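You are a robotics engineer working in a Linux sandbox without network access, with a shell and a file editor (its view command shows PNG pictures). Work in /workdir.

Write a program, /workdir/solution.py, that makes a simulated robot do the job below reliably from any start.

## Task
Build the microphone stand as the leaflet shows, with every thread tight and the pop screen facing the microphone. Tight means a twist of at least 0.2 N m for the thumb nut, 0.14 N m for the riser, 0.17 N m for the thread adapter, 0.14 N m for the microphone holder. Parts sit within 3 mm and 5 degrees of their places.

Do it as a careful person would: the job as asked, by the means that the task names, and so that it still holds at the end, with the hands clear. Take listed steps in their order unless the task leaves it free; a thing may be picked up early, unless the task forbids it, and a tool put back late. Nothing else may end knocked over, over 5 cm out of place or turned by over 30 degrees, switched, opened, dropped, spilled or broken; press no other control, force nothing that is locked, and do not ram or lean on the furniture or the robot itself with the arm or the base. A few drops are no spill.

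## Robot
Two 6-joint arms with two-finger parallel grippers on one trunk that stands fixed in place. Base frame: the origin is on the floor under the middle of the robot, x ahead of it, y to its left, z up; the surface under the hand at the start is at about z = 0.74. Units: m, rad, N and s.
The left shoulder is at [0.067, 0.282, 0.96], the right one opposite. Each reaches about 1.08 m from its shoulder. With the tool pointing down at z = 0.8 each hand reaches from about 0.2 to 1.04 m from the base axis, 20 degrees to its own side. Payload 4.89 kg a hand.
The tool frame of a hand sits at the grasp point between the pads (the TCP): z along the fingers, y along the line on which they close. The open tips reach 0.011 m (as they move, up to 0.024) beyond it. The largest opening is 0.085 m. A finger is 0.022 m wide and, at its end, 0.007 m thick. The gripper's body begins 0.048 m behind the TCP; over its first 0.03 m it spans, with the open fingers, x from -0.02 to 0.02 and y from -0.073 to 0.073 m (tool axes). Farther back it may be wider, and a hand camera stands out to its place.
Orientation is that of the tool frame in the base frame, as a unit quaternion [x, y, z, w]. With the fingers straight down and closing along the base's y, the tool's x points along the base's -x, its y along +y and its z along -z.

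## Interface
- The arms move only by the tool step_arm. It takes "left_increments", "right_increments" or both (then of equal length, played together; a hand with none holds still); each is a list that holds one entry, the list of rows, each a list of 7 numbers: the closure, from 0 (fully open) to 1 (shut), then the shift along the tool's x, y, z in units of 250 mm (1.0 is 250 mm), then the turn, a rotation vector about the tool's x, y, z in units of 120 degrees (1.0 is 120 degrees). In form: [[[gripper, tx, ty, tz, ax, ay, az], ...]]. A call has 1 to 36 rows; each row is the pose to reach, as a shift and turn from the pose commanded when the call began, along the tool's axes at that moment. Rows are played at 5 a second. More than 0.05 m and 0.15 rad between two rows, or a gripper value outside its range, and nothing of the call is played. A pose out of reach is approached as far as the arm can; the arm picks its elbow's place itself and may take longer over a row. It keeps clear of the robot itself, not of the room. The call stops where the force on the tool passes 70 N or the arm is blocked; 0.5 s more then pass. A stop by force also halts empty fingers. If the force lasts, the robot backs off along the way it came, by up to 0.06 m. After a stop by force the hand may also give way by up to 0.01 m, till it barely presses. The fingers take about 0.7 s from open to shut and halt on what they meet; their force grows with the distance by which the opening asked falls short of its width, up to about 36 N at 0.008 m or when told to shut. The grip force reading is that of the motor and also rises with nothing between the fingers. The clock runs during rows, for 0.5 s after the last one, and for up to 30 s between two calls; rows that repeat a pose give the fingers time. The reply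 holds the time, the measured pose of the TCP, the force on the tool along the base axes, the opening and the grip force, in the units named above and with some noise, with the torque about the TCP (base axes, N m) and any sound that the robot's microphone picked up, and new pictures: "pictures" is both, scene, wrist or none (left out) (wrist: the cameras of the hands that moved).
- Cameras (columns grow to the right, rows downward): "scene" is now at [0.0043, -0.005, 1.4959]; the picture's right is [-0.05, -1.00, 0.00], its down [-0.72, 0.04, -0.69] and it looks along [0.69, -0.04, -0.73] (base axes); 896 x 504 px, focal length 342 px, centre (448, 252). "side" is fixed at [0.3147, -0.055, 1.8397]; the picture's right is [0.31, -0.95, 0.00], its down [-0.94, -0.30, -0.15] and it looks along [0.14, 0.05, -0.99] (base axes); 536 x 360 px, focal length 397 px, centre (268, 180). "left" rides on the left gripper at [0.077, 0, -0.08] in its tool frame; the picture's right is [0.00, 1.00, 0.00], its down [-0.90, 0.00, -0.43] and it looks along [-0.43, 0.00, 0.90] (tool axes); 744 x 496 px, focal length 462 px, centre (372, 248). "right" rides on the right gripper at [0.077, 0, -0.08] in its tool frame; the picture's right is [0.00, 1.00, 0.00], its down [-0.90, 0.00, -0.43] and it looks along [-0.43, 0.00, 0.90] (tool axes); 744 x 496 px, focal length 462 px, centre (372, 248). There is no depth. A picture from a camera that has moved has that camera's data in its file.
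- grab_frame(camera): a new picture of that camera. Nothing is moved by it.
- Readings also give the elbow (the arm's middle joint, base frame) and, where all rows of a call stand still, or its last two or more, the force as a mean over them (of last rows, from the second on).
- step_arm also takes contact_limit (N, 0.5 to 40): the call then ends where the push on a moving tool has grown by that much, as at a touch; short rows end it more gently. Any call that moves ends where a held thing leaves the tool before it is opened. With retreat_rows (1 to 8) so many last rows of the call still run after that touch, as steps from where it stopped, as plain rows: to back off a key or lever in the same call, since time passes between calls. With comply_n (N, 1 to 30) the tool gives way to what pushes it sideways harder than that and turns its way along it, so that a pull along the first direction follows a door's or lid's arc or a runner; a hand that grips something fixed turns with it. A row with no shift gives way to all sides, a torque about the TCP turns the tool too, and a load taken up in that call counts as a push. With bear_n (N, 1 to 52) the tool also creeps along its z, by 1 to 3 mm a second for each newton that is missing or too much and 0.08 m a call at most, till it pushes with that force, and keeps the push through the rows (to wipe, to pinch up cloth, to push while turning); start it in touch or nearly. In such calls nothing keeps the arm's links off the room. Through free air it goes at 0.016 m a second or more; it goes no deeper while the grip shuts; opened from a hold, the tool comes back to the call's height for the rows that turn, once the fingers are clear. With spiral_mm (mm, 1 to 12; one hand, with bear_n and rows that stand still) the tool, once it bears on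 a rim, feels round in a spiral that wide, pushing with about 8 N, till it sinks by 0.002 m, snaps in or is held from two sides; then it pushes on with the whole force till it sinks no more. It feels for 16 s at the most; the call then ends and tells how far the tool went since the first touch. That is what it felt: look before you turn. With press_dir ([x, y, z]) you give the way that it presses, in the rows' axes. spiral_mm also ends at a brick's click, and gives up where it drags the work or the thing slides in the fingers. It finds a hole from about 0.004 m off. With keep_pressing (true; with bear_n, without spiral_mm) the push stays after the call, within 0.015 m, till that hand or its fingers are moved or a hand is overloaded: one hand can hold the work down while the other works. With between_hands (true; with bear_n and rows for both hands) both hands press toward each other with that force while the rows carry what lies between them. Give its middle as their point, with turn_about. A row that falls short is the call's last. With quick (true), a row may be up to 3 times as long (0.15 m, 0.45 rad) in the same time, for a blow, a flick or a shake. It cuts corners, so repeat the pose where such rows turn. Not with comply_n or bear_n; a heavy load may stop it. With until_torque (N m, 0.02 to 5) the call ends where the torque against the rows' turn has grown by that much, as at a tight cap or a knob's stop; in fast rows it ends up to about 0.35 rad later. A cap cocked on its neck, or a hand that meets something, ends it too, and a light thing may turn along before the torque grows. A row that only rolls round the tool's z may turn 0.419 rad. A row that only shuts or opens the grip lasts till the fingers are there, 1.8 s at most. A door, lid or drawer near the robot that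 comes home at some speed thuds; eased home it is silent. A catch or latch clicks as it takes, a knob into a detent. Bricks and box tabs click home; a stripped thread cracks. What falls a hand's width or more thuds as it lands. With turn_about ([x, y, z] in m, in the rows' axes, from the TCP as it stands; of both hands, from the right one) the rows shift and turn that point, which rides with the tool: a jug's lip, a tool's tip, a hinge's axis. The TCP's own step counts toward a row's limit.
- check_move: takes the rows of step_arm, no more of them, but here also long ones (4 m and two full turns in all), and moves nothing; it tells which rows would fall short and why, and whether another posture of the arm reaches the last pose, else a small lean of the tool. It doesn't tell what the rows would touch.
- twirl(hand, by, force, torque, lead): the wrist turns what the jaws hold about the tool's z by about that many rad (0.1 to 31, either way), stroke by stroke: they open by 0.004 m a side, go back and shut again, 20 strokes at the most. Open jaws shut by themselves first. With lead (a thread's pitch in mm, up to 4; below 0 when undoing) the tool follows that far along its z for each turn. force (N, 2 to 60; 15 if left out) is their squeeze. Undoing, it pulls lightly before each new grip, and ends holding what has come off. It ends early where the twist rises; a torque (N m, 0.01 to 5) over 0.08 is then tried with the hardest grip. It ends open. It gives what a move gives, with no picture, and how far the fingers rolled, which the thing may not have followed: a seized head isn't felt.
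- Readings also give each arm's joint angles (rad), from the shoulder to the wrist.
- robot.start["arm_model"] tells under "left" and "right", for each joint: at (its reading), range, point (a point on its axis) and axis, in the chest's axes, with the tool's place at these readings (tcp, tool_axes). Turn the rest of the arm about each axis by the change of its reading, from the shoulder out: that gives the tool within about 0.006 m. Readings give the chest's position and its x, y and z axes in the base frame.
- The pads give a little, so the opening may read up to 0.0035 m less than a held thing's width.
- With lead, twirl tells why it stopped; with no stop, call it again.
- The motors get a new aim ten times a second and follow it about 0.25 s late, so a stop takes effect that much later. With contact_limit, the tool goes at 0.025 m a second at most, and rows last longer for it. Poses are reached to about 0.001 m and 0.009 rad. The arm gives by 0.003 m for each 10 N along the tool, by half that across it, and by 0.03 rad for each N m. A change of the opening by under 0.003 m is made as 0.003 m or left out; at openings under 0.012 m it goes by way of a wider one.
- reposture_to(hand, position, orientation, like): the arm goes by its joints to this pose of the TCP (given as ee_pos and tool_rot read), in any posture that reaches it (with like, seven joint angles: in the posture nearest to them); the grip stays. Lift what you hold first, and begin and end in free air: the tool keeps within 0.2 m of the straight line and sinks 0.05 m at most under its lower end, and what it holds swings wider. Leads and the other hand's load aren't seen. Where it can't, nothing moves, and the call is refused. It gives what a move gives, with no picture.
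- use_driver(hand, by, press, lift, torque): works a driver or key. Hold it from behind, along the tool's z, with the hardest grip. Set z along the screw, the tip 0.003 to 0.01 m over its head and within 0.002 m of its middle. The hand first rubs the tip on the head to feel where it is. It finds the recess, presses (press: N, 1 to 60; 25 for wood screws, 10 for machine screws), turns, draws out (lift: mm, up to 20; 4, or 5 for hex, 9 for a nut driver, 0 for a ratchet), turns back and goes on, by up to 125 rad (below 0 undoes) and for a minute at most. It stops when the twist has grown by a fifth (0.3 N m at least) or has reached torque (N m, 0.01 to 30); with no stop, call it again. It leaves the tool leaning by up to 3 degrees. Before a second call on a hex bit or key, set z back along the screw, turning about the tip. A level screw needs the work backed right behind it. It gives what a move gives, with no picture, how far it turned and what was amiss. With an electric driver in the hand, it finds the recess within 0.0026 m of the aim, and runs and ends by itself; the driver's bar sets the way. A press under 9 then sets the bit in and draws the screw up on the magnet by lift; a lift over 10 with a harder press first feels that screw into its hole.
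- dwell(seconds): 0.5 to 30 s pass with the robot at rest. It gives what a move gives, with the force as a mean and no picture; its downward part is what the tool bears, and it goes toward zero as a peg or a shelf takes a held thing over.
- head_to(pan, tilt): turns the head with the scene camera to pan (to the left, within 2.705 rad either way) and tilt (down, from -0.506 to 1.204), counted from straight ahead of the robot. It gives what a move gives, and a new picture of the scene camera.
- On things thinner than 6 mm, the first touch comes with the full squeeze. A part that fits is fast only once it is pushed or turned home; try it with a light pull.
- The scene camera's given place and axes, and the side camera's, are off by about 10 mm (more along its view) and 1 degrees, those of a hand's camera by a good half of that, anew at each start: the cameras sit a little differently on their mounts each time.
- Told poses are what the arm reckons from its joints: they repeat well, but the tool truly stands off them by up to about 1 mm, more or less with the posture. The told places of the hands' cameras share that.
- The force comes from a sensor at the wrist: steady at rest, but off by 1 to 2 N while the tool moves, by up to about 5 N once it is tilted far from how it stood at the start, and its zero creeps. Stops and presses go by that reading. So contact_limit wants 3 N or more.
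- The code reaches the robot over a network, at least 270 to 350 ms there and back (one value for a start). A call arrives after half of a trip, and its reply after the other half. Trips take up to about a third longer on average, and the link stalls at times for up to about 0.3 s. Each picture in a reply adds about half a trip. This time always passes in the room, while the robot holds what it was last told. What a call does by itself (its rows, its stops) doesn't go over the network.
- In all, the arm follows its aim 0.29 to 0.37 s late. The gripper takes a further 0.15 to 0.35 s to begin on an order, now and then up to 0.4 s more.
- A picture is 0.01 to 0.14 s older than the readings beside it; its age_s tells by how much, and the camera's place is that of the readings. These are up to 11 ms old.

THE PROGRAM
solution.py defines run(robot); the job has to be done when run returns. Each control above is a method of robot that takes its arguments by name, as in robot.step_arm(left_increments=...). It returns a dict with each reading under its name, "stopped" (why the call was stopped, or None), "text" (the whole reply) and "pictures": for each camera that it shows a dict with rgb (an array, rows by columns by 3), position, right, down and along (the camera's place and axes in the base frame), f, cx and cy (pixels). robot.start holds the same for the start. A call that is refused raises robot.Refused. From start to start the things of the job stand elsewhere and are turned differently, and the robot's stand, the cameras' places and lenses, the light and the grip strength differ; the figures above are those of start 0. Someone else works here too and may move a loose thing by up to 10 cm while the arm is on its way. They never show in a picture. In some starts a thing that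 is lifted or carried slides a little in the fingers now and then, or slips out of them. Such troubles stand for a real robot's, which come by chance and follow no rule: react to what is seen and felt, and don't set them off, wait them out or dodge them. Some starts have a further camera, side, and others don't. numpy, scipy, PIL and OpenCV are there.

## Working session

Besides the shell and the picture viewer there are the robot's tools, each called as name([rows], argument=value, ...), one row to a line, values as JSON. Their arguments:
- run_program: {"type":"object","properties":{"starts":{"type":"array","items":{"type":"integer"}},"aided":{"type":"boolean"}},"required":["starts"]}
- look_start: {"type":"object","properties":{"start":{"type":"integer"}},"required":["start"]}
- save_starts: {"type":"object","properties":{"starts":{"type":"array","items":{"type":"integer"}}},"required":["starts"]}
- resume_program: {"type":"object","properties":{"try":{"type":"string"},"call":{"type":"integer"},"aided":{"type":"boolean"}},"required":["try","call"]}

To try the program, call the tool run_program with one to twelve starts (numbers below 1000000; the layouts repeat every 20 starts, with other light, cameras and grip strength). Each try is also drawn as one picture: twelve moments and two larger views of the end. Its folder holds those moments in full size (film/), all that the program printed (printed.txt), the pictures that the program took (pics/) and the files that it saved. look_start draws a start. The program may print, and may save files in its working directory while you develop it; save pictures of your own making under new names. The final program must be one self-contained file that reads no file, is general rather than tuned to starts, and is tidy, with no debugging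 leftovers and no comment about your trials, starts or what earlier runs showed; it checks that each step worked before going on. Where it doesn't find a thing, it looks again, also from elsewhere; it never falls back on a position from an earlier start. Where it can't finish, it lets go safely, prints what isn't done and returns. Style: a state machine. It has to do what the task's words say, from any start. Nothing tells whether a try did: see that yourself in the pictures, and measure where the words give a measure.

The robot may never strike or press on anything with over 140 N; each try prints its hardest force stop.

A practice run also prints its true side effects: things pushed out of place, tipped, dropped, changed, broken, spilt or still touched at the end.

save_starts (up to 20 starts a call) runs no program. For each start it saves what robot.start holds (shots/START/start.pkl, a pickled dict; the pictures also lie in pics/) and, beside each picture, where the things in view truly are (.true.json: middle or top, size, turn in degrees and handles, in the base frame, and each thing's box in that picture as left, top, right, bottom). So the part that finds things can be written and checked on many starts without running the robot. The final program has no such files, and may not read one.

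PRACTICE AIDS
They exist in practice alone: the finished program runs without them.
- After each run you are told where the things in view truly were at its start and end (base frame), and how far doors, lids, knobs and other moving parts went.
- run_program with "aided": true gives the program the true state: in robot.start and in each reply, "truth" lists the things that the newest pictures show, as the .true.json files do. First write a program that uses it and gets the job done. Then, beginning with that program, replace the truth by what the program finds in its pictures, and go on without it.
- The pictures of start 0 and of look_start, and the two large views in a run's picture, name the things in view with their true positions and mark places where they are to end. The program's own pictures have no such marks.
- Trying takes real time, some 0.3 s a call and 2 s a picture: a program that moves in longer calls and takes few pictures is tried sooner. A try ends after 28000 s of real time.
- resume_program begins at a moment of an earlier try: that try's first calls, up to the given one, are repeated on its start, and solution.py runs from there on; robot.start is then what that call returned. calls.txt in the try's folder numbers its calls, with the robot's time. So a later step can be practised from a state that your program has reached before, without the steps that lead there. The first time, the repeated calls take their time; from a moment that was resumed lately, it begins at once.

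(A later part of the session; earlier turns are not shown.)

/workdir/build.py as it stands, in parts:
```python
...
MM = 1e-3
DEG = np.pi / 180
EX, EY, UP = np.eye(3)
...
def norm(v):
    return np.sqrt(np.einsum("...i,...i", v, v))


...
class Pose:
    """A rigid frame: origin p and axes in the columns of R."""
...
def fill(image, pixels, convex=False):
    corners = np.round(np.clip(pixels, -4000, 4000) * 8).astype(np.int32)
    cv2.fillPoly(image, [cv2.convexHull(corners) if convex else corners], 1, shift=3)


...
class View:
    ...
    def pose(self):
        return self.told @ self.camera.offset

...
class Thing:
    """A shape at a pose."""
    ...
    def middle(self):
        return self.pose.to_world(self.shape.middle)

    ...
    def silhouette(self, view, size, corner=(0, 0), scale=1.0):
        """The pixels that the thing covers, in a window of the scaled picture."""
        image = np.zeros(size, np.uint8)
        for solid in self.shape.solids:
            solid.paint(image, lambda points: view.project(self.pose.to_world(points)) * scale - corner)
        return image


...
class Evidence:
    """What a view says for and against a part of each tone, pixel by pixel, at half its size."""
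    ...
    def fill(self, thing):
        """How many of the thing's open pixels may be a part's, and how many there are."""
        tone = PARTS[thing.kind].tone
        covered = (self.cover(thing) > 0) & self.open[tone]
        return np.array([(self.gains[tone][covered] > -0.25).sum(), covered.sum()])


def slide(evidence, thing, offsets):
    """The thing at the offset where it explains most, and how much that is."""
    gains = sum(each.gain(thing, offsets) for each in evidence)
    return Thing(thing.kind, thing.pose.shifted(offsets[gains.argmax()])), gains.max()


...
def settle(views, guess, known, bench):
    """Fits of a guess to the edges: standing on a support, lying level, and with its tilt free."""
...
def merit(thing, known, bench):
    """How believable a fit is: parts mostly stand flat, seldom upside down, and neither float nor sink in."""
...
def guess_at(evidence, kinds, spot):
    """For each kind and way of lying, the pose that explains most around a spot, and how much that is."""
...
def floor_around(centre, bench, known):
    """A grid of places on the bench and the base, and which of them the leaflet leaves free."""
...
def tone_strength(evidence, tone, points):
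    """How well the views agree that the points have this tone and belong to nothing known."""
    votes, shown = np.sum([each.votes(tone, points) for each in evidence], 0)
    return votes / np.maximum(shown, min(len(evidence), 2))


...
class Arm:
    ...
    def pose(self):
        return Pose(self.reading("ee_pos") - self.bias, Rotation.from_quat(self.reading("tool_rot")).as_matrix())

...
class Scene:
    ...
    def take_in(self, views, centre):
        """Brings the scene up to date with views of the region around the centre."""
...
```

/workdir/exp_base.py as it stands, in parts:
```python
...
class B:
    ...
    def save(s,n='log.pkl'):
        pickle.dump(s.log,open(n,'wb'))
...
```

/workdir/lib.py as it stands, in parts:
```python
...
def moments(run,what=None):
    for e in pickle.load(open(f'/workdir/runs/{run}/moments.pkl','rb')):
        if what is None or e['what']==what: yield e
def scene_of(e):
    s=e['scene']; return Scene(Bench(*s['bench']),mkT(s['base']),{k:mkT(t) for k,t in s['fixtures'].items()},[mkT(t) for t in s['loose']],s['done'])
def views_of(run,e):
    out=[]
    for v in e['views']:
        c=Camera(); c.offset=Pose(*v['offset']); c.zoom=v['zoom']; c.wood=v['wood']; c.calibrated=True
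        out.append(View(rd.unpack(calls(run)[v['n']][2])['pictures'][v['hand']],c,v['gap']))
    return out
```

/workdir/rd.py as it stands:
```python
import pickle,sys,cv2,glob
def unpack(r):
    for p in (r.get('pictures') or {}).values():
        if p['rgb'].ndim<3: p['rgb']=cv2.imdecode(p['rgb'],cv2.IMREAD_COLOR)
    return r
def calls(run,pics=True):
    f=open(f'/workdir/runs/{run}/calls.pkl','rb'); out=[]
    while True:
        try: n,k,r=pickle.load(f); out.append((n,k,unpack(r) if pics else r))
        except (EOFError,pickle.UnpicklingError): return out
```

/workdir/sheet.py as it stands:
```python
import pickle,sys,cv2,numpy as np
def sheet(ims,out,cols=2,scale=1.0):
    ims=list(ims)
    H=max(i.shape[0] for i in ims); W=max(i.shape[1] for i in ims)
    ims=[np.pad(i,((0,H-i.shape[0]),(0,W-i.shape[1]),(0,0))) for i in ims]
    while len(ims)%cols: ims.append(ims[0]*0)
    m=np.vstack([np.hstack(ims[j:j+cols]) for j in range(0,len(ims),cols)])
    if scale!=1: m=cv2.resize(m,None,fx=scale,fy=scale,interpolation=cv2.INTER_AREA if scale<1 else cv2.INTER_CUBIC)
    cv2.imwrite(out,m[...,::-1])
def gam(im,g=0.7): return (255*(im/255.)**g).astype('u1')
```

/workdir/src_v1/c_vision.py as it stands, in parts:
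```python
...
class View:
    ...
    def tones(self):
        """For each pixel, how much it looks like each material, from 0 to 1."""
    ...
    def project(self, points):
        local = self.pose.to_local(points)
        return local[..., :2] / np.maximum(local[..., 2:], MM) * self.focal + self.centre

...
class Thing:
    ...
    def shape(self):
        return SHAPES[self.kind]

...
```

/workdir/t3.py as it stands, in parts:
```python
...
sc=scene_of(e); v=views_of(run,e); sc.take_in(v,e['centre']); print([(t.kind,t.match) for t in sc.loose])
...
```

```bash
cd /workdir && cat src/d_parts.py src/d_finding.py
```

```text
# ------------------------------------------------------------------------------------------------
# Finding the loose parts
# ------------------------------------------------------------------------------------------------

TONES = ("red", "blue", "brass", "grey")
TRAYS = ("washer tray", "collar tray")
SUPPORTS = np.array([0, TRAY_HEIGHT, POST_HEIGHT, BASE_HEIGHT])
SLEEVE_HEIGHT = 77 * MM
SURVEY_RANGE = 0.25


def attitudes(kind):
    """Orientations spread over the ways in which a part may stand, lean or lie."""
    if kind == "plate":
        return [turn(UP * yaw) @ turn(EX * flip) for yaw in np.arange(0, 120, 8) * DEG for flip in (0, np.pi)]
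    found = []
    for tilt in np.arange(0, 91 if PARTS[kind].reversible else 181, 30) * DEG:
        count = min(1 + int(np.sin(tilt) * 2 * np.pi * SHAPES[kind].reach / (7 * MM)), 30)
        found += [turn(level(2 * np.pi * k / count) * tilt) for k in range(count)]
    return found


class Evidence:
    """What a view says for and against a part of each tone, pixel by pixel, at half its size."""

    SCALE = 0.5

    def __init__(self, view, bench, known):
        self.view = view
        self.size = rows, columns = tuple(int(length * self.SCALE) for length in view.blind.shape)
        pixels = np.stack(np.meshgrid(np.arange(columns), np.arange(rows)), -1) / self.SCALE
        shown = view.shows(pixels, 1) & bench.holds(view.on_level(pixels, bench.height), 8 * MM)
        tones = {name: cv2.pyrDown(view.tones[name].astype(np.float32))[:rows, :columns] for name in TONES + ("any",)}
        self.gains = {name: (tones[name] - 1.5 * (1 - tones["any"])) * shown for name in TONES}
        self.open = {name: shown.copy() for name in TONES}
        for thing in known:
            if thing.kind == "base":
                self.explain(thing, ("grey",))
                self.explain(Thing("socket", thing.pose), ("brass",))
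            elif thing.kind == "leaflet":
                self.explain(thing, TONES, 3)
            elif thing.kind in PARTS:
                self.explain(thing, (PARTS[thing.kind].tone,))

    def cover(self, thing):
        return thing.silhouette(self.view, self.size, scale=self.SCALE)

    def explain(self, thing, tones, margin=1):
        """Takes away what a thing of these tones accounts for or hides."""
        covered = cv2.dilate(self.cover(thing), np.ones((2 * margin + 1,) * 2, np.uint8)) > 0
        for name in TONES:
            self.open[name] &= ~covered if name in tones else ~covered | (self.gains[name] > 0.6)
            self.gains[name] *= self.open[name]

    def votes(self, tone, points):
        pixels = self.view.project(points)
        shown = self.view.shows(pixels, 1) & View.read(self.open[tone], pixels * self.SCALE)
        return View.read(self.view.tones[tone], pixels) * shown, shown

    def gain(self, thing, offsets):
        """The area that the thing would explain, less what speaks against it, at each of the offsets."""
        view, middle = self.view, thing.middle
        depth = view.pose.to_local(middle)[2]
        centre = view.project(middle) * self.SCALE
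        if depth < 2 * thing.shape.reach or (np.abs(centre - view.centre * self.SCALE) > view.centre * 0.7).any():
            return np.zeros(len(offsets))
        pixel = depth / (view.focal * self.SCALE)
        shifts = view.project(middle + offsets) * self.SCALE - centre
        half, margin = int(1.35 * thing.shape.reach / pixel) + 2, int(np.abs(shifts).max()) + 1
        centre = np.round(centre)
        template = thing.silhouette(view, (2 * half + 1,) * 2, centre - half, self.SCALE).astype(np.float32)
        window = cv2.warpAffine(self.gains[PARTS[thing.kind].tone], np.c_[np.eye(2), half + margin - centre],
                                (2 * (half + margin) + 1,) * 2, flags=cv2.INTER_NEAREST)
        return View.read(cv2.matchTemplate(window, template, cv2.TM_CCORR), shifts + margin) * pixel ** 2

    def fill(self, thing):
        """How many of the thing's open pixels may be a part's, and how many there are."""
        tone = PARTS[thing.kind].tone
        covered = (self.cover(thing) > 0) & self.open[tone]
        return np.array([(self.gains[tone][covered] > -0.25).sum(), covered.sum()])


def slide(evidence, thing, offsets):
    """The thing at the offset where it explains most, and how much that is."""
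    gains = sum(each.gain(thing, offsets) for each in evidence)
    return Thing(thing.kind, thing.pose.shifted(offsets[gains.argmax()])), gains.max()


def cube(half, step, heights):
    return (grid(np.zeros(3), half, half, step)[:, :, None] + np.outer(heights, UP)).reshape(-1, 3)


def settle(views, guess, known, bench):
    """Fits of a guess to the edges: standing on a support, lying level, and with its tilt free."""
    def fitted(pose, spans, shift, tilt):
        thing = fit_pose(views, Thing(guess.kind, pose), known, spans, (0.004, 0.004, shift, tilt, tilt, 0.2))
        thing.match = agreement(views, thing, known)[0]
        return thing

    kept = fitted(guess.pose, (6, 4, 3, 3, 2), 0.004, LEVEL[0])
    free = fitted(kept.pose, (7, 5, 4, 3, 3, 2, 2), 0.004, 0.3)
    fits = [kept] if abs(guess.pose.z[2]) < 0.01 else []
    for support in bench.height + SUPPORTS if abs(guess.pose.z[2]) > 0.99 else ():
        rise = support - kept.skin[:, 2].min()
        if abs(rise) < 7 * MM:
            thing = fitted(kept.pose.shifted(UP * rise), (4, 3, 2, 2), 0.3 * MM, LEVEL[0])
            thing.pose, thing.standing = thing.pose.shifted(UP * (support - thing.skin[:, 2].min())), True
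            fits.append(fit_pose(views, thing, known, (3, 2), (0.003, 0.003, 1e-5, *LEVEL, 0.1)))
    return fits + [free]


def stands_like(thing, other):
    """Whether a freely tilted fit can't be told from a standing one."""
    return (other.standing and not thing.standing and thing.kind == other.kind
            and norm(thing.middle - other.middle) < 3 * MM
            and angle_between(thing.pose.z, other.pose.z) * thing.shape.reach < 2.2 * MM)


def merit(thing, known, bench):
    """How believable a fit is: parts mostly stand flat, seldom upside down, and neither float nor sink in."""
    def meets(lift, solids):
        points = thing.skin + UP * lift
        inside = [solid.inside((other.pose @ solid.frame).to_local(points))
                  for other in known for solid in other.shape.solids[:solids]
                  if norm(other.middle - thing.middle) < other.shape.reach + thing.shape.reach]
        return np.any([points[:, 2] < bench.height, *inside], 0).sum()

    sunk = sum(meets(depth * MM, 1) > 2 for depth in (2.5, 4.5, 7))
    floating = meets(-3 * MM, None) == 0
    flipped = thing.pose.tilt > 130 * DEG and not PARTS[thing.kind].reversible
    return thing.match + 0.05 * thing.standing - 0.07 * flipped - 0.1 * sunk - 0.06 * floating


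def guess_at(evidence, kinds, spot):
    """For each kind and way of lying, the pose that explains most around a spot, and how much that is."""
    guesses = {}
    for kind in kinds:
        shape = SHAPES[kind]
        offsets = cube(9 * MM + 0.6 * shape.reach, 1.5 * MM + shape.reach / 50, np.arange(0, 31, 3) * MM)
        for rotation in attitudes(kind):
            origin = np.r_[(spot - rotation @ shape.middle)[:2], spot[2] - (shape.skin @ rotation[2]).min()]
            guess = slide(evidence, Thing(kind, Pose(origin, rotation)), offsets)
            x, y, z = rotation[:, 2]
            group = kind, round(z, 2), abs(z) < 0.01 and (x > 0, y > 0)
            guesses[group] = max(guess, guesses.get(group, guess), key=lambda each: each[1])
    return list(guesses.values())


def identify(evidence, kinds, spot, known, bench):
    """The part that best explains a spot of colour, or None."""
    guesses = guess_at(evidence, kinds, spot)
    most = max(gain for _, gain in guesses)
    fits = []
    for guess, gain in sorted(guesses, key=lambda each: each[0].pose.tilt):
        if gain > 0.65 * most > 0:
            for thing in settle([each.view for each in evidence], guess, known, bench):
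                filled, area = sum(each.fill(thing) for each in evidence)
                if filled > 0.7 * area and area > 60 and thing.match > 0.4:
                    fits.append((thing, merit(thing, known, bench), slide(evidence, thing, np.zeros((1, 3)))[1]))
        if any(thing.standing and score > 0.83 and gain > 0.8 * most for thing, score, gain in fits):
            break
    fits = [fit for fit in fits if not any(stands_like(fit[0], other) for other, _, _ in fits)]
    most = max([most] + [gain for _, _, gain in fits])
    return max(fits, key=lambda fit: fit[1] + 0.4 * fit[2] / most)[0] if fits else None


def floor_around(centre, bench, known):
    """A grid of places on the bench and the base, and which of them the leaflet leaves free."""
    floor = grid(np.r_[centre[:2], bench.height], SURVEY_RANGE, SURVEY_RANGE, 3 * MM)
    free = bench.holds(floor)
    for thing in known:
        x, y, _ = np.moveaxis(thing.pose.to_local(floor), -1, 0)
        if thing.kind == "base":
            floor[..., 2] += BASE_HEIGHT * (np.hypot(x, y) < 70 * MM)
        elif thing.kind == "leaflet":
            free &= (x < 0) | (np.abs(y) > 0.225)
    return floor, free


def tone_strength(evidence, tone, points):
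    """How well the views agree that the points have this tone and belong to nothing known."""
    votes, shown = np.sum([each.votes(tone, points) for each in evidence], 0)
    return votes / np.maximum(shown, min(len(evidence), 2))


def find_parts(views, kinds, bench, known, centre):
    """The small parts of these kinds around the centre that the views show besides the known things."""
    evidence = [Evidence(view, bench, known) for view in views]
    floor, free = floor_around(centre, bench, known)
    points = floor[:, :, None] + np.outer(np.arange(3, 40, 5) * MM, UP)
    found = []
    for tone in TONES:
        candidates = [kind for kind in kinds if PARTS[kind].tone == tone]
        untried = free.copy()
        for _ in range(16 * bool(candidates)):
            strength = cv2.GaussianBlur(tone_strength(evidence, tone, points), (0, 0), 2).max(-1) * untried
            if strength.max() < 0.4:
                break
            spot = floor[np.unravel_index(strength.argmax(), strength.shape)]
            thing = identify(evidence, candidates, spot, known + found, bench)
            untried &= norm(floor - spot) > 12 * MM
            if thing:
                if PARTS[thing.kind].reversible and thing.pose.z[2] < 0:
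                    thing.pose = thing.pose.turned(turn(thing.pose.R[:, 0] * np.pi), thing.middle)
                found.append(thing)
                for each in evidence:
                    each.explain(thing, (tone,))
    return found


def stem_scores(views, sleeve, directions):
    """For each direction, how well the views show the pop screen's thin stem and its disc along it."""
    heights = np.r_[6:160:6, 176:225:11] * MM
    points = sleeve + directions[:, None] * (heights - SLEEVE_HEIGHT)[:, None]
    total, count = 0.0, 0
    for view in views:
        aside = unit(np.cross(points - view.pose.p, directions[:, None])) * 12 * MM
        pixels = [view.project(points + aside * side) for side in (0, -1, 1)]
        on, left, right = [view.read(view.tones["any"], each) for each in pixels]
        shown = view.shows(pixels[0])
        total += (np.where(heights < 0.165, on - (left + right) / 2, on) * shown).sum(1)
        count += shown.sum(1)
    return total / np.maximum(count, 0.5 * len(views) * len(heights))


def find_pop_screen(views, bench, known, centre):
    """The pop screen, however it lies or leans around the centre, or None. It is traced from its sleeve."""
    evidence = [Evidence(view, bench, known) for view in views]
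    floor, free = floor_around(centre, bench, known)
    points = floor[:, :, None] + np.outer(np.arange(6, 90, 4) * MM, UP)
    strength = tone_strength(evidence, "grey", points) ** 2
    strength = (cv2.GaussianBlur(strength, (0, 0), 1.7) - cv2.GaussianBlur(strength, (0, 0), 6)) * free[..., None]
    directions = np.array([level(yaw) * np.sin(tilt) + UP * np.cos(tilt) for tilt in np.arange(0, 112, 2) * DEG
                           for yaw in np.linspace(0, 2 * np.pi, 1 + int(180 * np.sin(tilt)), endpoint=False)])
    stems = []
    while len(stems) < 16 and strength.max() > 0.15:
        sleeve = points[np.unravel_index(strength.argmax(), strength.shape)]
        strength *= norm(points - sleeve) > 8 * MM
        scores = stem_scores(views, sleeve, directions)
        stems.append((scores.max(), sleeve, directions[scores.argmax()]))
    fits = []
    for _, sleeve, direction in sorted(stems, key=lambda stem: -stem[0])[:3]:
        poses = [Pose(sleeve - direction * (SLEEVE_HEIGHT + along * MM), swing(UP, direction)) for along in (-7, 7)]
        if direction[2] > 0.6:
            poses.append(Pose([*sleeve[:2], bench.height + TRAY_HEIGHT]))
        for pose, roll in product(poses, np.arange(0, 180, 22.5) * DEG):
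            thing = Thing("pop screen", pose @ Pose(R=turn(UP * roll)))
            fit_pose(views, thing, known, (10, 8, 6, 4, 3, 2), (0.01,) * 3 + (0.3,) * 3)
            thing.match = agreement(views, thing, known)[0]
            fits.append(thing)
    return max((thing for thing in fits if thing.match > 0.45), key=lambda thing: thing.match, default=None)


# ------------------------------------------------------------------------------------------------
# Finding the bench, the base, the trays and the leaflet
# ------------------------------------------------------------------------------------------------

LEVEL = (1e-4, 1e-4)


def grid(centre, half_x, half_y, step):
    x, y = np.meshgrid(*[np.arange(-(half // step), half // step + 1) * step for half in (half_x, half_y)], indexing="ij")
    return centre + np.stack([x, y, np.zeros_like(x)], -1)


def tone_at(views, tone, points):
    """The mean tone at the points over the views that show them, and the number of those views."""
    total, count = 0.0, 0
    for view in views:
        pixels = view.project(points)
        shown = view.shows(pixels)
        total, count = total + view.read(view.tones[tone], pixels) * shown, count + shown
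    return total / np.maximum(count, 1), count


def sweep(views, tone, rim, outward, centre, half, yaws, step):
    """The level pose at which the tone is best found inside the rim points and not outside them, and its score."""
    def best_of(centres, yaws, band):
        found = []
        for yaw in yaws:
            rotation = turn(UP * yaw)
            (inside, first), (outside, second) = [
                tone_at(views, tone, centres[:, None] + (rim + outward * side * band) @ rotation.T) for side in (-1, 1)]
            shown = first * second > 0
            scores = ((inside - outside) * shown).mean(1) / np.sqrt(np.maximum(shown.mean(1), 0.3))
            found.append((Pose(centres[scores.argmax()], rotation), scores.max()))
        return max(found, key=lambda each: each[1])

    coarse, score = best_of(grid(centre, *half, step).reshape(-1, 3), yaws, 1.3 * step)
    spread = np.linspace(-1, 1, 7) * (yaws[1] - yaws[0]) if len(yaws) > 1 else np.zeros(1)
    nearby = grid(coarse.p, 1.5 * step, 1.5 * step, step / 3).reshape(-1, 3)
    return best_of(nearby, heading(coarse.R[:, 0]) + spread, step / 2)[0], score


def rim_of(loop, count):
    """Points along the sides of a polygon, and their outward normals."""
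    shares = (np.arange(count) + 0.5) / count
    points = loop[:, None] + (np.roll(loop, -1, 0) - loop)[:, None] * shares[:, None]
    return [np.pad(a, ((0, 0), (0, 1))) for a in (points.reshape(-1, 2), np.repeat(outward_normals(loop), count, 0))]


def find_base(views, centre, half, mounted=()):
    """The base by its disc, turned to its brass socket; None where no such disc shows."""
    rim, outward = rim_of(circle(78 * MM), 1)
    pose, score = sweep(views, "any", rim + UP * 16 * MM, outward, centre, half, [0.0], 12 * MM)
    if score < 0.45:
        return None
    socket = np.pad(circle(7, SOCKET[:2], count=12), ((0, 0), (0, 1))) + UP * 34
    marks = [socket] + [socket - socket.mean(0) + step.seat + UP * 15 for step in mounted if step.kind == "nut"]
    yaws = np.arange(0, 360, 2) * DEG
    points = np.array([pose.p + np.concatenate(marks) * MM @ turn(UP * yaw).T for yaw in yaws])
    scores = (tone_at(views, "brass", points)[0] - tone_at(views, "grey", points)[0]).mean(1)
    return Thing("base", Pose(pose.p, turn(UP * yaws[scores.argmax()])))


def find_tray(views, kind, centre, half):
    rim, outward = rim_of(SHAPES[kind].solids[0].loops[0], 8)
    pose, score = sweep(views, "tray", rim + UP * TRAY_HEIGHT, outward, centre, half, np.arange(-36, 37, 6) * DEG, 15 * MM)
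    if score < 0.4:
        return None
    return fit_pose(views, Thing(kind, pose), slack=(0.01, 0.01, 0.0005, *LEVEL, 0.05))


def find_leaflet(views, centre, half):
    board = SHAPES["leaflet"].solids[0].frame
    rim, outward = rim_of(rectangle(0, 0.16, -0.21, 0.21), 10)
    lower = outward[:, 0] < 0.5
    pose, score = sweep(views, "any", board.to_world(rim[lower]), outward[lower] @ board.R.T, centre, half,
                        np.arange(-36, 37, 6) * DEG, 15 * MM)
    if score < 0.25:
        return None
    return fit_pose(views, Thing("leaflet", pose), spans=(5, 3, 3), slack=(0.003, 0.003, 0.0005, *LEVEL, 0.02))


@dataclass
class Bench:
    height: float
    low: np.ndarray
    high: np.ndarray

    def holds(self, points, margin=0.0):
        return ((points[..., :2] > self.low + margin) & (points[..., :2] < self.high - margin)).all(-1)


def find_bench(views, centre):
    """The bench top around a point of it."""
    points = grid(centre, 0.6, 0.9, 5 * MM)
    tone, count = tone_at(views, "bench", points)
    wood, seen = tone > 0.45, count > 0
    limits = []
    for axis in (0, 1):
        across = np.abs(points[..., 1 - axis] - centre[1 - axis]) < (0.5, 0.12)[axis]
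        share = (wood & across).sum(1 - axis) / np.maximum((seen & across).sum(1 - axis), 1)
        places = points[..., axis].mean(1 - axis)[share > 0.3]
        limits.append((places.min(), places.max()))
    return Bench(centre[2], *np.array(limits).T)


def adjust_camera(views, base):
    """Moves the camera on its mount, and the base, onto the edges of the base and of the finger tips."""
    camera = views[0].camera
    stiffness = np.diag(3 / np.array([0.02, 0.02, 0.002, *LEVEL, 0.2] + [0.015] * 3 + [0.03] * 3 + [0.002]) ** 2)
    moved = np.zeros(13)
    spans = [(span, 0) for span in (16, 14, 12, 10, 8, 6, 4, 3)] + [(3, span) for span in (10, 7, 4, 3, 3)]
    for base_span, pad_span in spans:
        camera.calibrated = base_span < 8
        normal, right = stiffness.copy(), -stiffness @ moved
        for view in views:
            view.blind[:] = 0
            sets = [(0, edge_equations(view, Thing("pads", view.tool), (), pad_span))] if pad_span else []
            view.mask_hand()
            for share, (points, gradient, offset, weight) in sets + [(1, edge_equations(view, base, (), base_span))]:
                local, slope = view.pose.to_local(points), gradient @ view.pose.R
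                rows = np.c_[share * gradient, share * np.cross(points - base.middle, gradient),
                             -slope, -np.cross(local, slope), -slope[:, 2] * local[:, 2]]
                normal += rows.T @ (rows * weight[:, None])
                right += rows.T @ (offset * weight)
        step = np.linalg.solve(normal, right)
        moved += step
        base.pose = base.pose.turned(turn(step[3:6]), base.middle).shifted(step[:3])
        camera.offset = camera.offset @ Pose(step[6:9], turn(step[9:12]))
        camera.zoom *= 1 + step[12]
    views[0].blind[:] = 0
    return (agreement(views[1:], base)[0] + agreement(views[:1], Thing("pads", views[0].tool))[0]) / 2


def calibrate(views, near):
    """Finds how the camera sits, from pictures of the base with the hand turned in different ways.

    Returns the base as this camera sees it, or None.
    """
    camera, trials = views[0].camera, []
    for depth in (0, 0.012, -0.012):
        camera.offset, camera.zoom = Pose(UP * depth), 1.0
        views[0].mask_hand()
        seen = [find_base([view], near, (0.06, 0.06)) for view in views]
        if None in seen:
            continue
        rows = np.concatenate([np.c_[np.eye(2), -view.tool.R[:2, :2]] for view in views])
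        solved = np.linalg.lstsq(rows, np.concatenate([each.pose.p[:2] for each in seen]), rcond=None)[0]
        camera.offset = camera.offset.shifted(CAMERA_IN_TOOL.R.T @ [*solved[2:], 0])
        base = find_base(views, np.array([*solved[:2], near[2]]), (0.02, 0.02))
        if base:
            base.match = adjust_camera(views, base)
            trials.append((base, camera.offset, camera.zoom))
    base, camera.offset, camera.zoom = max(trials, key=lambda trial: trial[0].match, default=(None, Pose(), 1.0))
    camera.calibrated = base is not None and base.match > 0.6
    for view in views:
        view.mask_hand()
    return base if camera.calibrated else None
```

```bash
cd /workdir && cat > t7.py <<'EOF'
from lib import *
run='014_start3'
es=[e for e in moments(run,'take_in')]
print([(e['n'],e['centre'][:2]) for e in es])
ims=[]
for e in es:
    if e['n'] in (150,180):
        vs=views_of(run,e)
        for v in vs: ims.append(gam(v.rgb))
from PIL import Image
Image.fromarray(np.vstack([np.hstack(ims[:3]),np.hstack(ims[3:6])])).resize((1674,744)).save('v.png')
EOF
python3 t7.py
```

```text
[(17, array([ 0.56, -0.18])), (21, array([0.56, 0.33])), (37, array([0.62, 0.37])), (53, array([0.66, 0.4 ])), (70, array([ 0.57, -0.2 ])), (86, array([ 0.57, -0.39])), (102, array([0.42, 0.03])), (117, array([0.42, 0.03])), (134, array([0.43, 0.01])), (150, array([0.5 , 0.03])), (154, array([ 0.56, -0.18])), (158, array([0.59, 0.06])), (162, array([0.56, 0.33])), (166, array([ 0.56, -0.18])), (180, array([0.47, 0.02])), (184, array([ 0.5 , -0.08])), (188, array([ 0.5 , -0.37])), (192, array([ 0.91, -0.08])), (195, array([ 0.91, -0.37])), (199, array([0.5 , 0.22])), (202, array([0.91, 0.22])), (206, array([0.5 , 0.52])), (209, array([0.91, 0.52])), (213, array([0.57, 0.33])), (216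, array([0.59, 0.06])), (220, array([ 0.56, -0.18])), (237, array([0.57, 0.32])), (253, array([0.63, 0.32]))]
```

View /workdir/v.png

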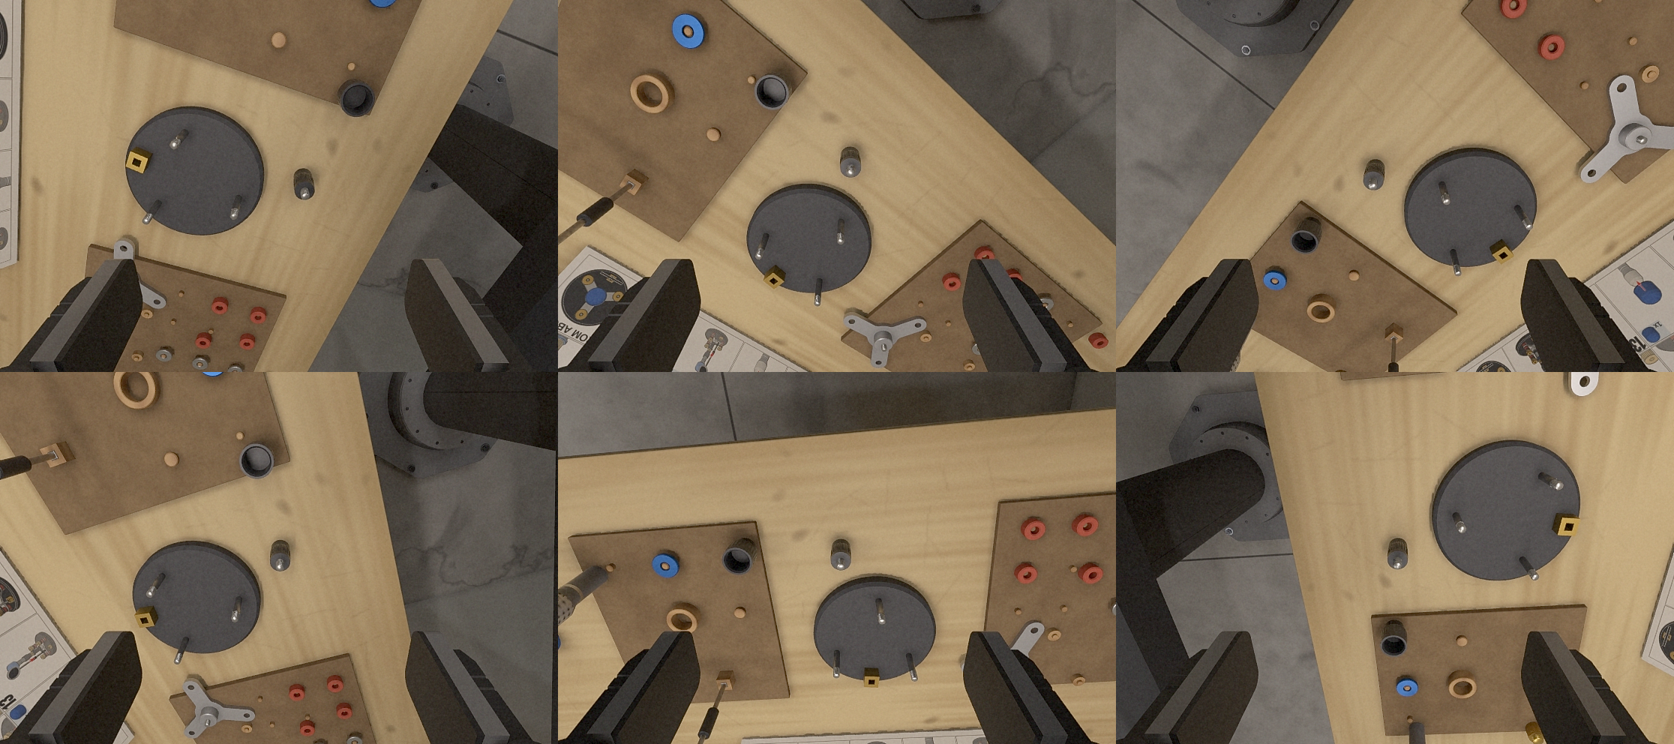

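```bash
cd /workdir && cat > t7.py <<'EOF'
from lib import *
run='014_start3'
D=lambda t:f'{t.kind}:{"S"*bool(t.standing)}{t.pose.tilt/DEG:.0f}@{t.middle*1e3}/{t.match*100:.0f}'
oi=identify
def identify(evidence,kinds,spot,known,bench):
    r=oi(evidence,kinds,spot,known,bench); print('  spot',spot*1e3,kinds[0],'->',r and D(r))
    if norm(spot[:2]-[.47,.02])<.03:
        gs=guess_at(evidence,kinds,spot); most=max(g for _,g in gs)
        for guess,gain in sorted(gs,key=lambda e:e[0].pose.tilt):
            if gain>.65*most:
                print('     guess',D(guess),round(gain/most,2))
                for t in settle([e.view for e in evidence],guess,known,bench):
                    filled,area=sum(e.fill(t) for e in evidence)
                    print('         ',D(t),filled,area,round(merit(t,known,bench),2),round(slide(evidence,t,np.zeros((1,3)))[1]/most,2))
    return r
for e in moments(run,'take_in'):
    if e['n'] in (150,180):
        vs=views_of(run,e); sc=scene_of(e); print(e['n'],[D(t) for t in sc.loose if norm(t.middle[:2]-[.47,.02])<.1])
        sc.take_in(vs,e['centre']); print(sc.missing)
EOF
python3 t7.py | cut -c1-150
```

```text
150 ['riser:S0@[497.58  29.33 766.27]/90']
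Counter({'riser': 1})
180 ['riser:S0@[470.97  20.97 766.29]/90']
Counter({'riser': 1})
```

```bash
cd /workdir && sed -n 1,110p src/c_vision.py; cat > t8.py <<'EOF'
from lib import *
from PIL import Image
run='014_start3'
rows=[]
for e in moments(run,'take_in'):
    if e['n'] in (150,180):
        vs=views_of(run,e); sc=scene_of(e); P=np.array([.471,.022,.76])
        sc.loose=[t for t in sc.loose if t.kind!='riser']
        ev=[Evidence(v,sc.bench,sc.things) for v in vs]
        floor,free=floor_around(e['centre'],sc.bench,sc.things); pts=floor[:,:,None]+np.outer(np.arange(3,40,5)*MM,UP)
        st=cv2.GaussianBlur(tone_strength(ev,'grey',pts),(0,0),2).max(-1); near=norm(floor[...,:2]-P[:2])<.02
        print(st[near].max(),free[near].mean(),sc.bench.low,sc.bench.high, vs[0].camera.wood)
        row=[]
        for v in vs:
            x,y=v.project(P).astype(int); s=np.s_[y-35:y+35,x-25:x+25]
            row+=[gam(v.rgb)[s]]+[np.repeat((v.tones[k][s]*255).astype(np.uint8)[...,None],3,2) for k in ('grey','any')]
        rows.append(np.hstack(row))
im=np.vstack(rows); Image.fromarray(im).resize((im.shape[1]*3,im.shape[0]*3),0).save('v.png')
EOF
python3 t8.py
```

```text
# ------------------------------------------------------------------------------------------------
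# Pictures and the fitting of shapes to them
# ------------------------------------------------------------------------------------------------

def ramp(value, low, high):
    return np.clip((value - low) / (high - low), 0, 1)


def chroma(rgb):
    """The logarithms of red over green and of blue over green."""
    logs = np.log(rgb + 6.0)
    return logs[..., ::2] - logs[..., 1:2]


class Camera:
    """How a hand camera truly sits and sees, relative to what it tells."""

    def __init__(self):
        self.offset, self.zoom = Pose(), 1.0
        self.wood = None
        self.calibrated = False

    def balance(self, rgb):
        """Notes how the camera shows the bench's wood, from a picture that is mostly bench."""
        pixels = cv2.blur(rgb, (5, 5))[::4, ::4].reshape(-1, 3).astype(np.float32)
        tints = chroma(pixels)
        warm = tints[:, 0] - tints[:, 1] > 0.5
        self.wood = np.median(pixels[warm & (pixels[:, 1] >= np.percentile(pixels[warm, 1], 30))], 0)


class View:
    """One picture of a hand camera, with the hand itself masked out."""

    def __init__(self, picture, camera, gap):
        axes = np.array([picture["right"], picture["down"], picture["along"]]).T
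        self.told = Pose(picture["position"], Rotation.from_matrix(axes).as_matrix())
        self.tool = self.told @ CAMERA_IN_TOOL.inverse()
        self.camera, self.gap = camera, gap
        self.told_focal = picture["f"]
        self.centre = np.array([picture["cx"], picture["cy"]]) - 0.5
        self.rgb = picture["rgb"]
        self.smooth = cv2.GaussianBlur(np.sqrt(self.rgb.astype(np.float32)) * 16, (0, 0), 0.7)
        self.mask_hand()

    def mask_hand(self):
        self.blind = np.zeros(self.rgb.shape[:2], np.uint8)
        for corners in box_corners(gripper_boxes(self.gap)[:8]):
            fill(self.blind, self.project(self.tool.to_world(corners)), convex=True)
        margin = 5 if self.camera.calibrated else 71
        self.blind = cv2.dilate(self.blind, np.ones((margin, margin), np.uint8))

    @property
    def pose(self):
        return self.told @ self.camera.offset

    @property
    def focal(self):
        return self.told_focal * self.camera.zoom

    @cached_property
    def tones(self):
        """For each pixel, how much it looks like each material, from 0 to 1."""
        rgb = cv2.GaussianBlur(self.rgb.astype(np.float32), (0, 0), 0.9)
        red, blue = np.moveaxis(chroma(rgb) - chroma(self.camera.wood), -1, 0)
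        light = rgb[..., 0] / self.camera.wood[0]
        glare = ramp(light, 1.0, 1.15) * ramp(-red, 0.06, 0.11) * ramp(-blue, -0.15, -0.05)
        dark = ramp(-light, -0.38, -0.27)
        tones = {"red": ramp(red, 0.28, 0.48), "blue": ramp(blue - red, 0.9, 1.2),
                 "brass": np.maximum(ramp(-blue, 0.15, 0.28), glare)}
        tones["grey"] = np.maximum(ramp(blue - red, 0.08, 0.22), 0.35 * dark) * (1 - np.maximum(tones["blue"], glare))
        tones["any"] = np.max([dark, *tones.values()], 0)
        tones["tray"] = ramp(red, 0.02, 0.08) * (1 - tones["any"])
        tones["bench"] = ramp(light, 0.55, 0.7) * (1 - tones["any"])
        return tones

    def project(self, points):
        local = self.pose.to_local(points)
        return local[..., :2] / np.maximum(local[..., 2:], MM) * self.focal + self.centre

    def rays(self, pixels):
        flat = (np.asarray(pixels) - self.centre) / self.focal
        return unit(np.concatenate([flat, np.ones_like(flat[..., :1])], -1)) @ self.pose.R.T

    def on_level(self, pixels, height):
        rays, eye = self.rays(pixels), self.pose.p
        return eye + rays * (height - eye[2]) / np.minimum(rays[..., 2:], -1e-3)

    def shows(self, pixels, border=4):
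        rows, columns = self.blind.shape
        inside = (pixels >= border).all(-1) & (pixels < [columns - border, rows - border]).all(-1)
        return inside & (self.read(self.blind, pixels) == 0)

    @staticmethod
    def read(image, pixels):
        column = np.clip(np.round(pixels[..., 0]), 0, image.shape[1] - 1).astype(int)
        row = np.clip(np.round(pixels[..., 1]), 0, image.shape[0] - 1).astype(int)
        return image[row, column]


@dataclass(eq=False)
class Thing:
    """A shape at a pose."""

    kind: str
    pose: Pose
    match: float = 0.0  # the share of its edges that the pictures showed
    standing: bool = False  # whether it rests flat on a level support

    @property
0.85740507 1.0 [ 0.35 -0.52] [1.06 0.67] [140. 111.  72.]
0.86093014 1.0 [ 0.35 -0.52] [1.06 0.67] [140. 111.  72.]
```

View /workdir/v.png

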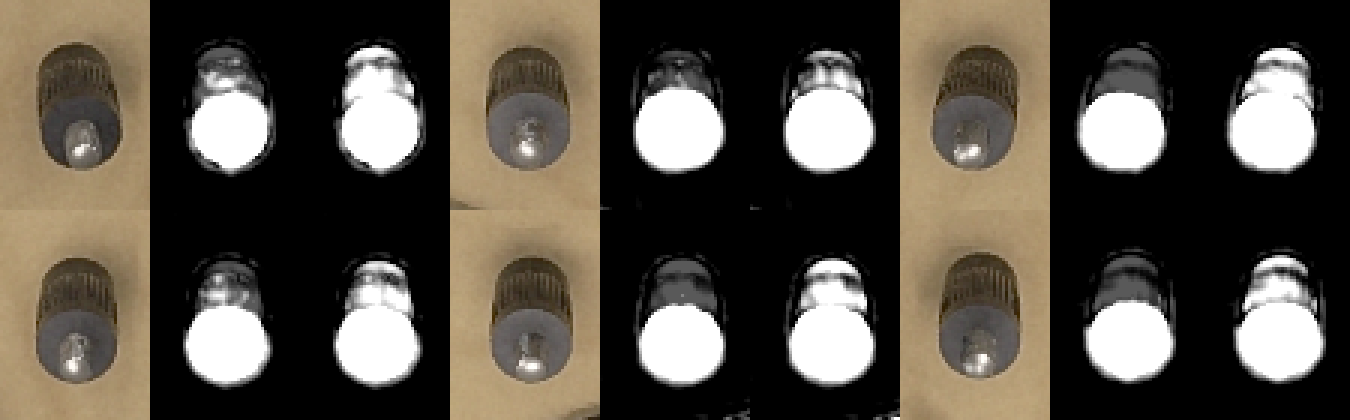

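```bash
cd /workdir && sed -i 's/^for e in moments/import lib; lib.identify=identify\nfor e in moments/' t7.py && python3 t7.py | cut -c1-150
```

```text
150 ['riser:S0@[497.58  29.33 766.27]/90']
  spot [ 551.58 -189.67  740.22] nut -> None
  spot [ 530.58 -168.67  740.22] nut -> None
  spot [ 539.58 -177.67  740.22] nut -> None
  spot [ 560.58 -198.67  740.22] nut -> None
  spot [ 554.58 -177.67  740.22] nut -> None
  spot [470.58  20.33 740.22] plate -> washer:10@[471.4   22.15 774.19]/59
     guess washer:0@[472.32  22.08 772.22]/0 1.0
          washer:10@[471.4   22.15 774.19]/59 486 560 0.53 0.81
     guess washer:30@[470.58  22.08 771.67]/0 0.99
          washer:19@[470.88  21.53 774.02]/58 497 570 0.52 0.82
     guess washer:60@[472.32  20.33 775.31]/0 0.86
          washer:51@[471.34  22.22 773.91]/51 430 468 0.45 0.79
Counter({'riser': 1})
180 ['riser:S0@[470.97  20.97 766.29]/90']
  spot [ 551.97 -189.03  740.22] nut -> None
  spot [ 554.97 -204.03  740.22] nut -> None
  spot [ 545.97 -177.03  740.22] nut -> None
  spot [ 533.97 -171.03  740.22] nut -> None
  spot [470.97  20.97 740.22] plate -> washer:10@[471.76  22.77 774.6 ]/60
     guess washer:0@[470.97  22.71 772.22]/0 0.98
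          washer:10@[471.76  22.77 774.6 ]/60 479 543 0.54 0.81
     guess washer:30@[470.97  22.71 774.67]/0 1.0
          washer:22@[471.11  23.09 774.65]/57 491 548 0.51 0.83
     guess washer:60@[470.97  22.71 775.27]/0 0.88
          washer:39@[470.63  22.68 774.8 ]/51 472 511 0.45 0.85
Counter({'riser': 1})
```

```bash
cd /workdir && cat > t8.py <<'EOF'
from lib import *
run='014_start3'
D=lambda t:f'{t.kind}:{"S"*bool(t.standing)}{t.pose.tilt/DEG:.0f}@{t.middle*1e3}/{t.match*100:.0f}'
for e in moments(run,'take_in'):
    if e['n'] in (150,180,184):
        vs=views_of(run,e); sc=scene_of(e); sc.loose=[t for t in sc.loose if t.kind!='riser']
        ev=[Evidence(v,sc.bench,sc.things) for v in vs]; spot=np.array([.471,.021,.7402]); known=sc.things; bench=sc.bench
        gs=guess_at(ev,['riser','washer'],spot); most=max(g for _,g in gs)
        for guess,gain in sorted(gs,key=lambda e:e[0].pose.tilt):
            if guess.kind=='riser':
                print('     guess',D(guess),round(gain/most,2))
                if guess.pose.tilt<40*DEG:
                  for t in settle([e.view for e in ev],guess,known,bench):
                    filled,area=sum(e.fill(t) for e in ev)
                    print('         ',D(t),filled,area,round(merit(t,known,bench),2),round(slide(ev,t,np.zeros((1,3)))[1]/most,2))
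        v=vs[1]; rgb=cv2.GaussianBlur(v.rgb.astype(np.float32),(0,0),.9); light=rgb[...,0]/v.camera.wood[0]
        t=Thing('riser',Pose([.471,.022,.7402])); m=t.silhouette(v,v.blind.shape)>0
        tray=v.tones['tray']>.5
        print('light riser',np.percentile(light[m],[10,30,50,70,90]),'tray',np.percentile(light[tray],[1,5,10,50,90]))
EOF
python3 t8.py | cut -c1-150; ls runs/*/moments.pkl; cat t1.py t2.py t3.py | head -90
```

```text
     guess riser:0@[471.   21.  769.2]/0 0.48
          riser:S0@[471.17  21.73 766.22]/80 576 811 0.85 0.49
          riser:0@[471.19  21.76 765.93]/81 575 812 0.81 0.48
     guess riser:30@[471.   21.  771.2]/0 0.01
          riser:27@[469.33  21.13 772.41]/28 523 869 0.22 -0.01
     guess riser:60@[473.06  16.87 768.72]/0 -0.66
     guess riser:90@[473.06  18.94 769.45]/0 -0.95
     guess riser:90@[471.    12.74 769.46]/0 -1.0
     guess riser:90@[473.06  25.13 769.5 ]/0 -1.06
     guess riser:90@[468.94  25.13 772.47]/0 -0.9
     guess riser:120@[471.    25.13 768.32]/0 -0.63
     guess riser:150@[468.94  25.13 764.25]/0 -0.06
     guess riser:180@[471.   21.  766.2]/0 0.14
light riser [0.32 0.39 0.46 0.53 0.68] tray [0.39 0.5  0.54 0.64 0.69]
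     guess riser:0@[471.    23.06 769.2 ]/0 0.5
          riser:S0@[471.33  22.67 766.22]/81 575 811 0.86 0.46
          riser:0@[471.32  22.67 766.31]/81 576 813 0.81 0.46
     guess riser:30@[471.    23.06 771.18]/0 -0.02
          riser:26@[470.59  23.89 767.  ]/28 504 842 0.28 -0.05
     guess riser:60@[471.    18.94 768.65]/0 -0.72
     guess riser:90@[485.45  27.19 772.49]/0 -0.84
     guess riser:90@[471.    18.94 769.36]/0 -0.93
     guess riser:90@[485.45  21.   772.42]/0 -0.96
     guess riser:90@[471.    27.19 769.46]/0 -0.94
     guess riser:120@[475.13  27.19 768.39]/0 -0.73
     guess riser:150@[475.13  23.06 764.3 ]/0 -0.12
     guess riser:180@[471.    23.06 766.2 ]/0 0.11
light riser [0.27 0.35 0.46 0.51 0.79] tray [0.38 0.49 0.56 0.64 0.7 ]
     guess riser:0@[471.    23.06 766.2 ]/0 0.62
          riser:S0@[471.19  22.98 766.22]/85 635 849 0.9 0.59
          riser:0@[471.24  23.03 765.76]/85 634 847 0.85 0.6
     guess riser:30@[471.   21.  774.2]/0 0.23
          riser:26@[470.88  20.85 771.78]/30 529 803 0.24 0.29
     guess riser:60@[473.06  14.81 771.69]/0 -0.33
     guess riser:90@[468.94  10.68 769.36]/0 -0.55
     guess riser:90@[475.13  12.74 769.5 ]/0 -0.71
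     guess riser:90@[473.06  29.26 766.5 ]/0 -0.55
     guess riser:90@[471.    21.   772.46]/0 -0.62
     guess riser:120@[473.06  25.13 768.48]/0 -0.28
     guess riser:150@[473.06  27.19 764.25]/0 0.12
     guess riser:180@[471.    18.94 766.2 ]/0 0.22
light riser [0.25 0.31 0.37 0.45 0.74] tray [0.4  0.51 0.58 0.69 0.74]
runs/011_start0/moments.pkl
runs/011_start11/moments.pkl
runs/011_start17/moments.pkl
runs/011_start3/moments.pkl
runs/012_start0/moments.pkl
runs/012_start11/moments.pkl
runs/012_start17/moments.pkl
runs/012_start2/moments.pkl
runs/012_start3/moments.pkl
runs/012_start5/moments.pkl
runs/012_start7/moments.pkl
runs/012_start9/moments.pkl
runs/014_start3/moments.pkl
from lib import *
for run in ('011_start0','011_start17','011_start11','011_start3'):
    print('==',run)
    for e in moments(run,'sight_seated'):
        sc=scene_of(e); step=STEPS[sc.done]
        if sc.done<10: continue
        v=views_of(run,e); r0=sc.sight_seated(v,step); sc.sight_base(v,[sc.seated(step)]); r=sc.sight_seated(v,step)
        x=''
        if step.kind=='pop screen':
            t=fit_socketed(v,sc.seated(step).pose,sc.things); s=sc.seated(step).pose; x=(round(t.match,2),s.to_local(t.pose.p)*1e3,turn_vector(s.R.T@t.pose.R)/DEG)
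        print(e['n'],step.kind,r0 and round(r0*1e3,1),r and round(r*1e3,1),sc.column.p[:2]*1e3,x)
from lib import *
run=sys.argv[1]; ims=[]
for e in moments(run,'take_in'):
    sc=scene_of(e)
    if sc.done<19: continue
    v=views_of(run,e); t0=time.time(); p=find_pop_screen(v,sc.bench,sc.things,e['centre'])
    print(e['n'],e['centre'][:2],p and (p.middle,round(p.pose.tilt/DEG),round(p.match,2),p.pose.R[:,1]),round(time.time()-t0,1))
    if p and len(ims)<3: ims+=[overlay(x,[p],half=170,zoom=1.5,others=sc.things) for x in v]
if ims: sheet(ims,'v.png',3)
from lib import *
run='011_start3'
e=[e for e in moments(run,'take_in') if e['n']==356][0]
sc=scene_of(e); v=views_of(run,e); sc.take_in(v,e['centre']); print([(t.kind,t.match) for t in sc.loose])
class R: start=calls(run)[0][2]
arms=[Arm(R,n) for n in ('left','right')]
for a,o in zip(arms,arms[::-1]): a.keep_out=o.linkage.hull(o.park)
for i in range(3):
    t0=time.time(); arm,g=plan_step(sc,arms,STEPS[19]); print(arm.name,g.part.width,g.cost,lean_of(g.tool)/DEG,arm.linkage.roll(g.tool),g.standoff,g.place and (g.place.p,g.place.tilt/DEG,lean_of(g.place@g.hold.inverse())/DEG),time.time()-t0)
    if not g.place: break
    sp=Space(sc,arm,[g.thing]); print([w.p for w in sp.route(g.tool.shifted(UP*.03),(g.place@g.hold.inverse()).shifted(UP*.03),.013,Thing('pop screen',g.hold))])
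    sc.loose=[Thing('pop screen',g.place,.8)]
```

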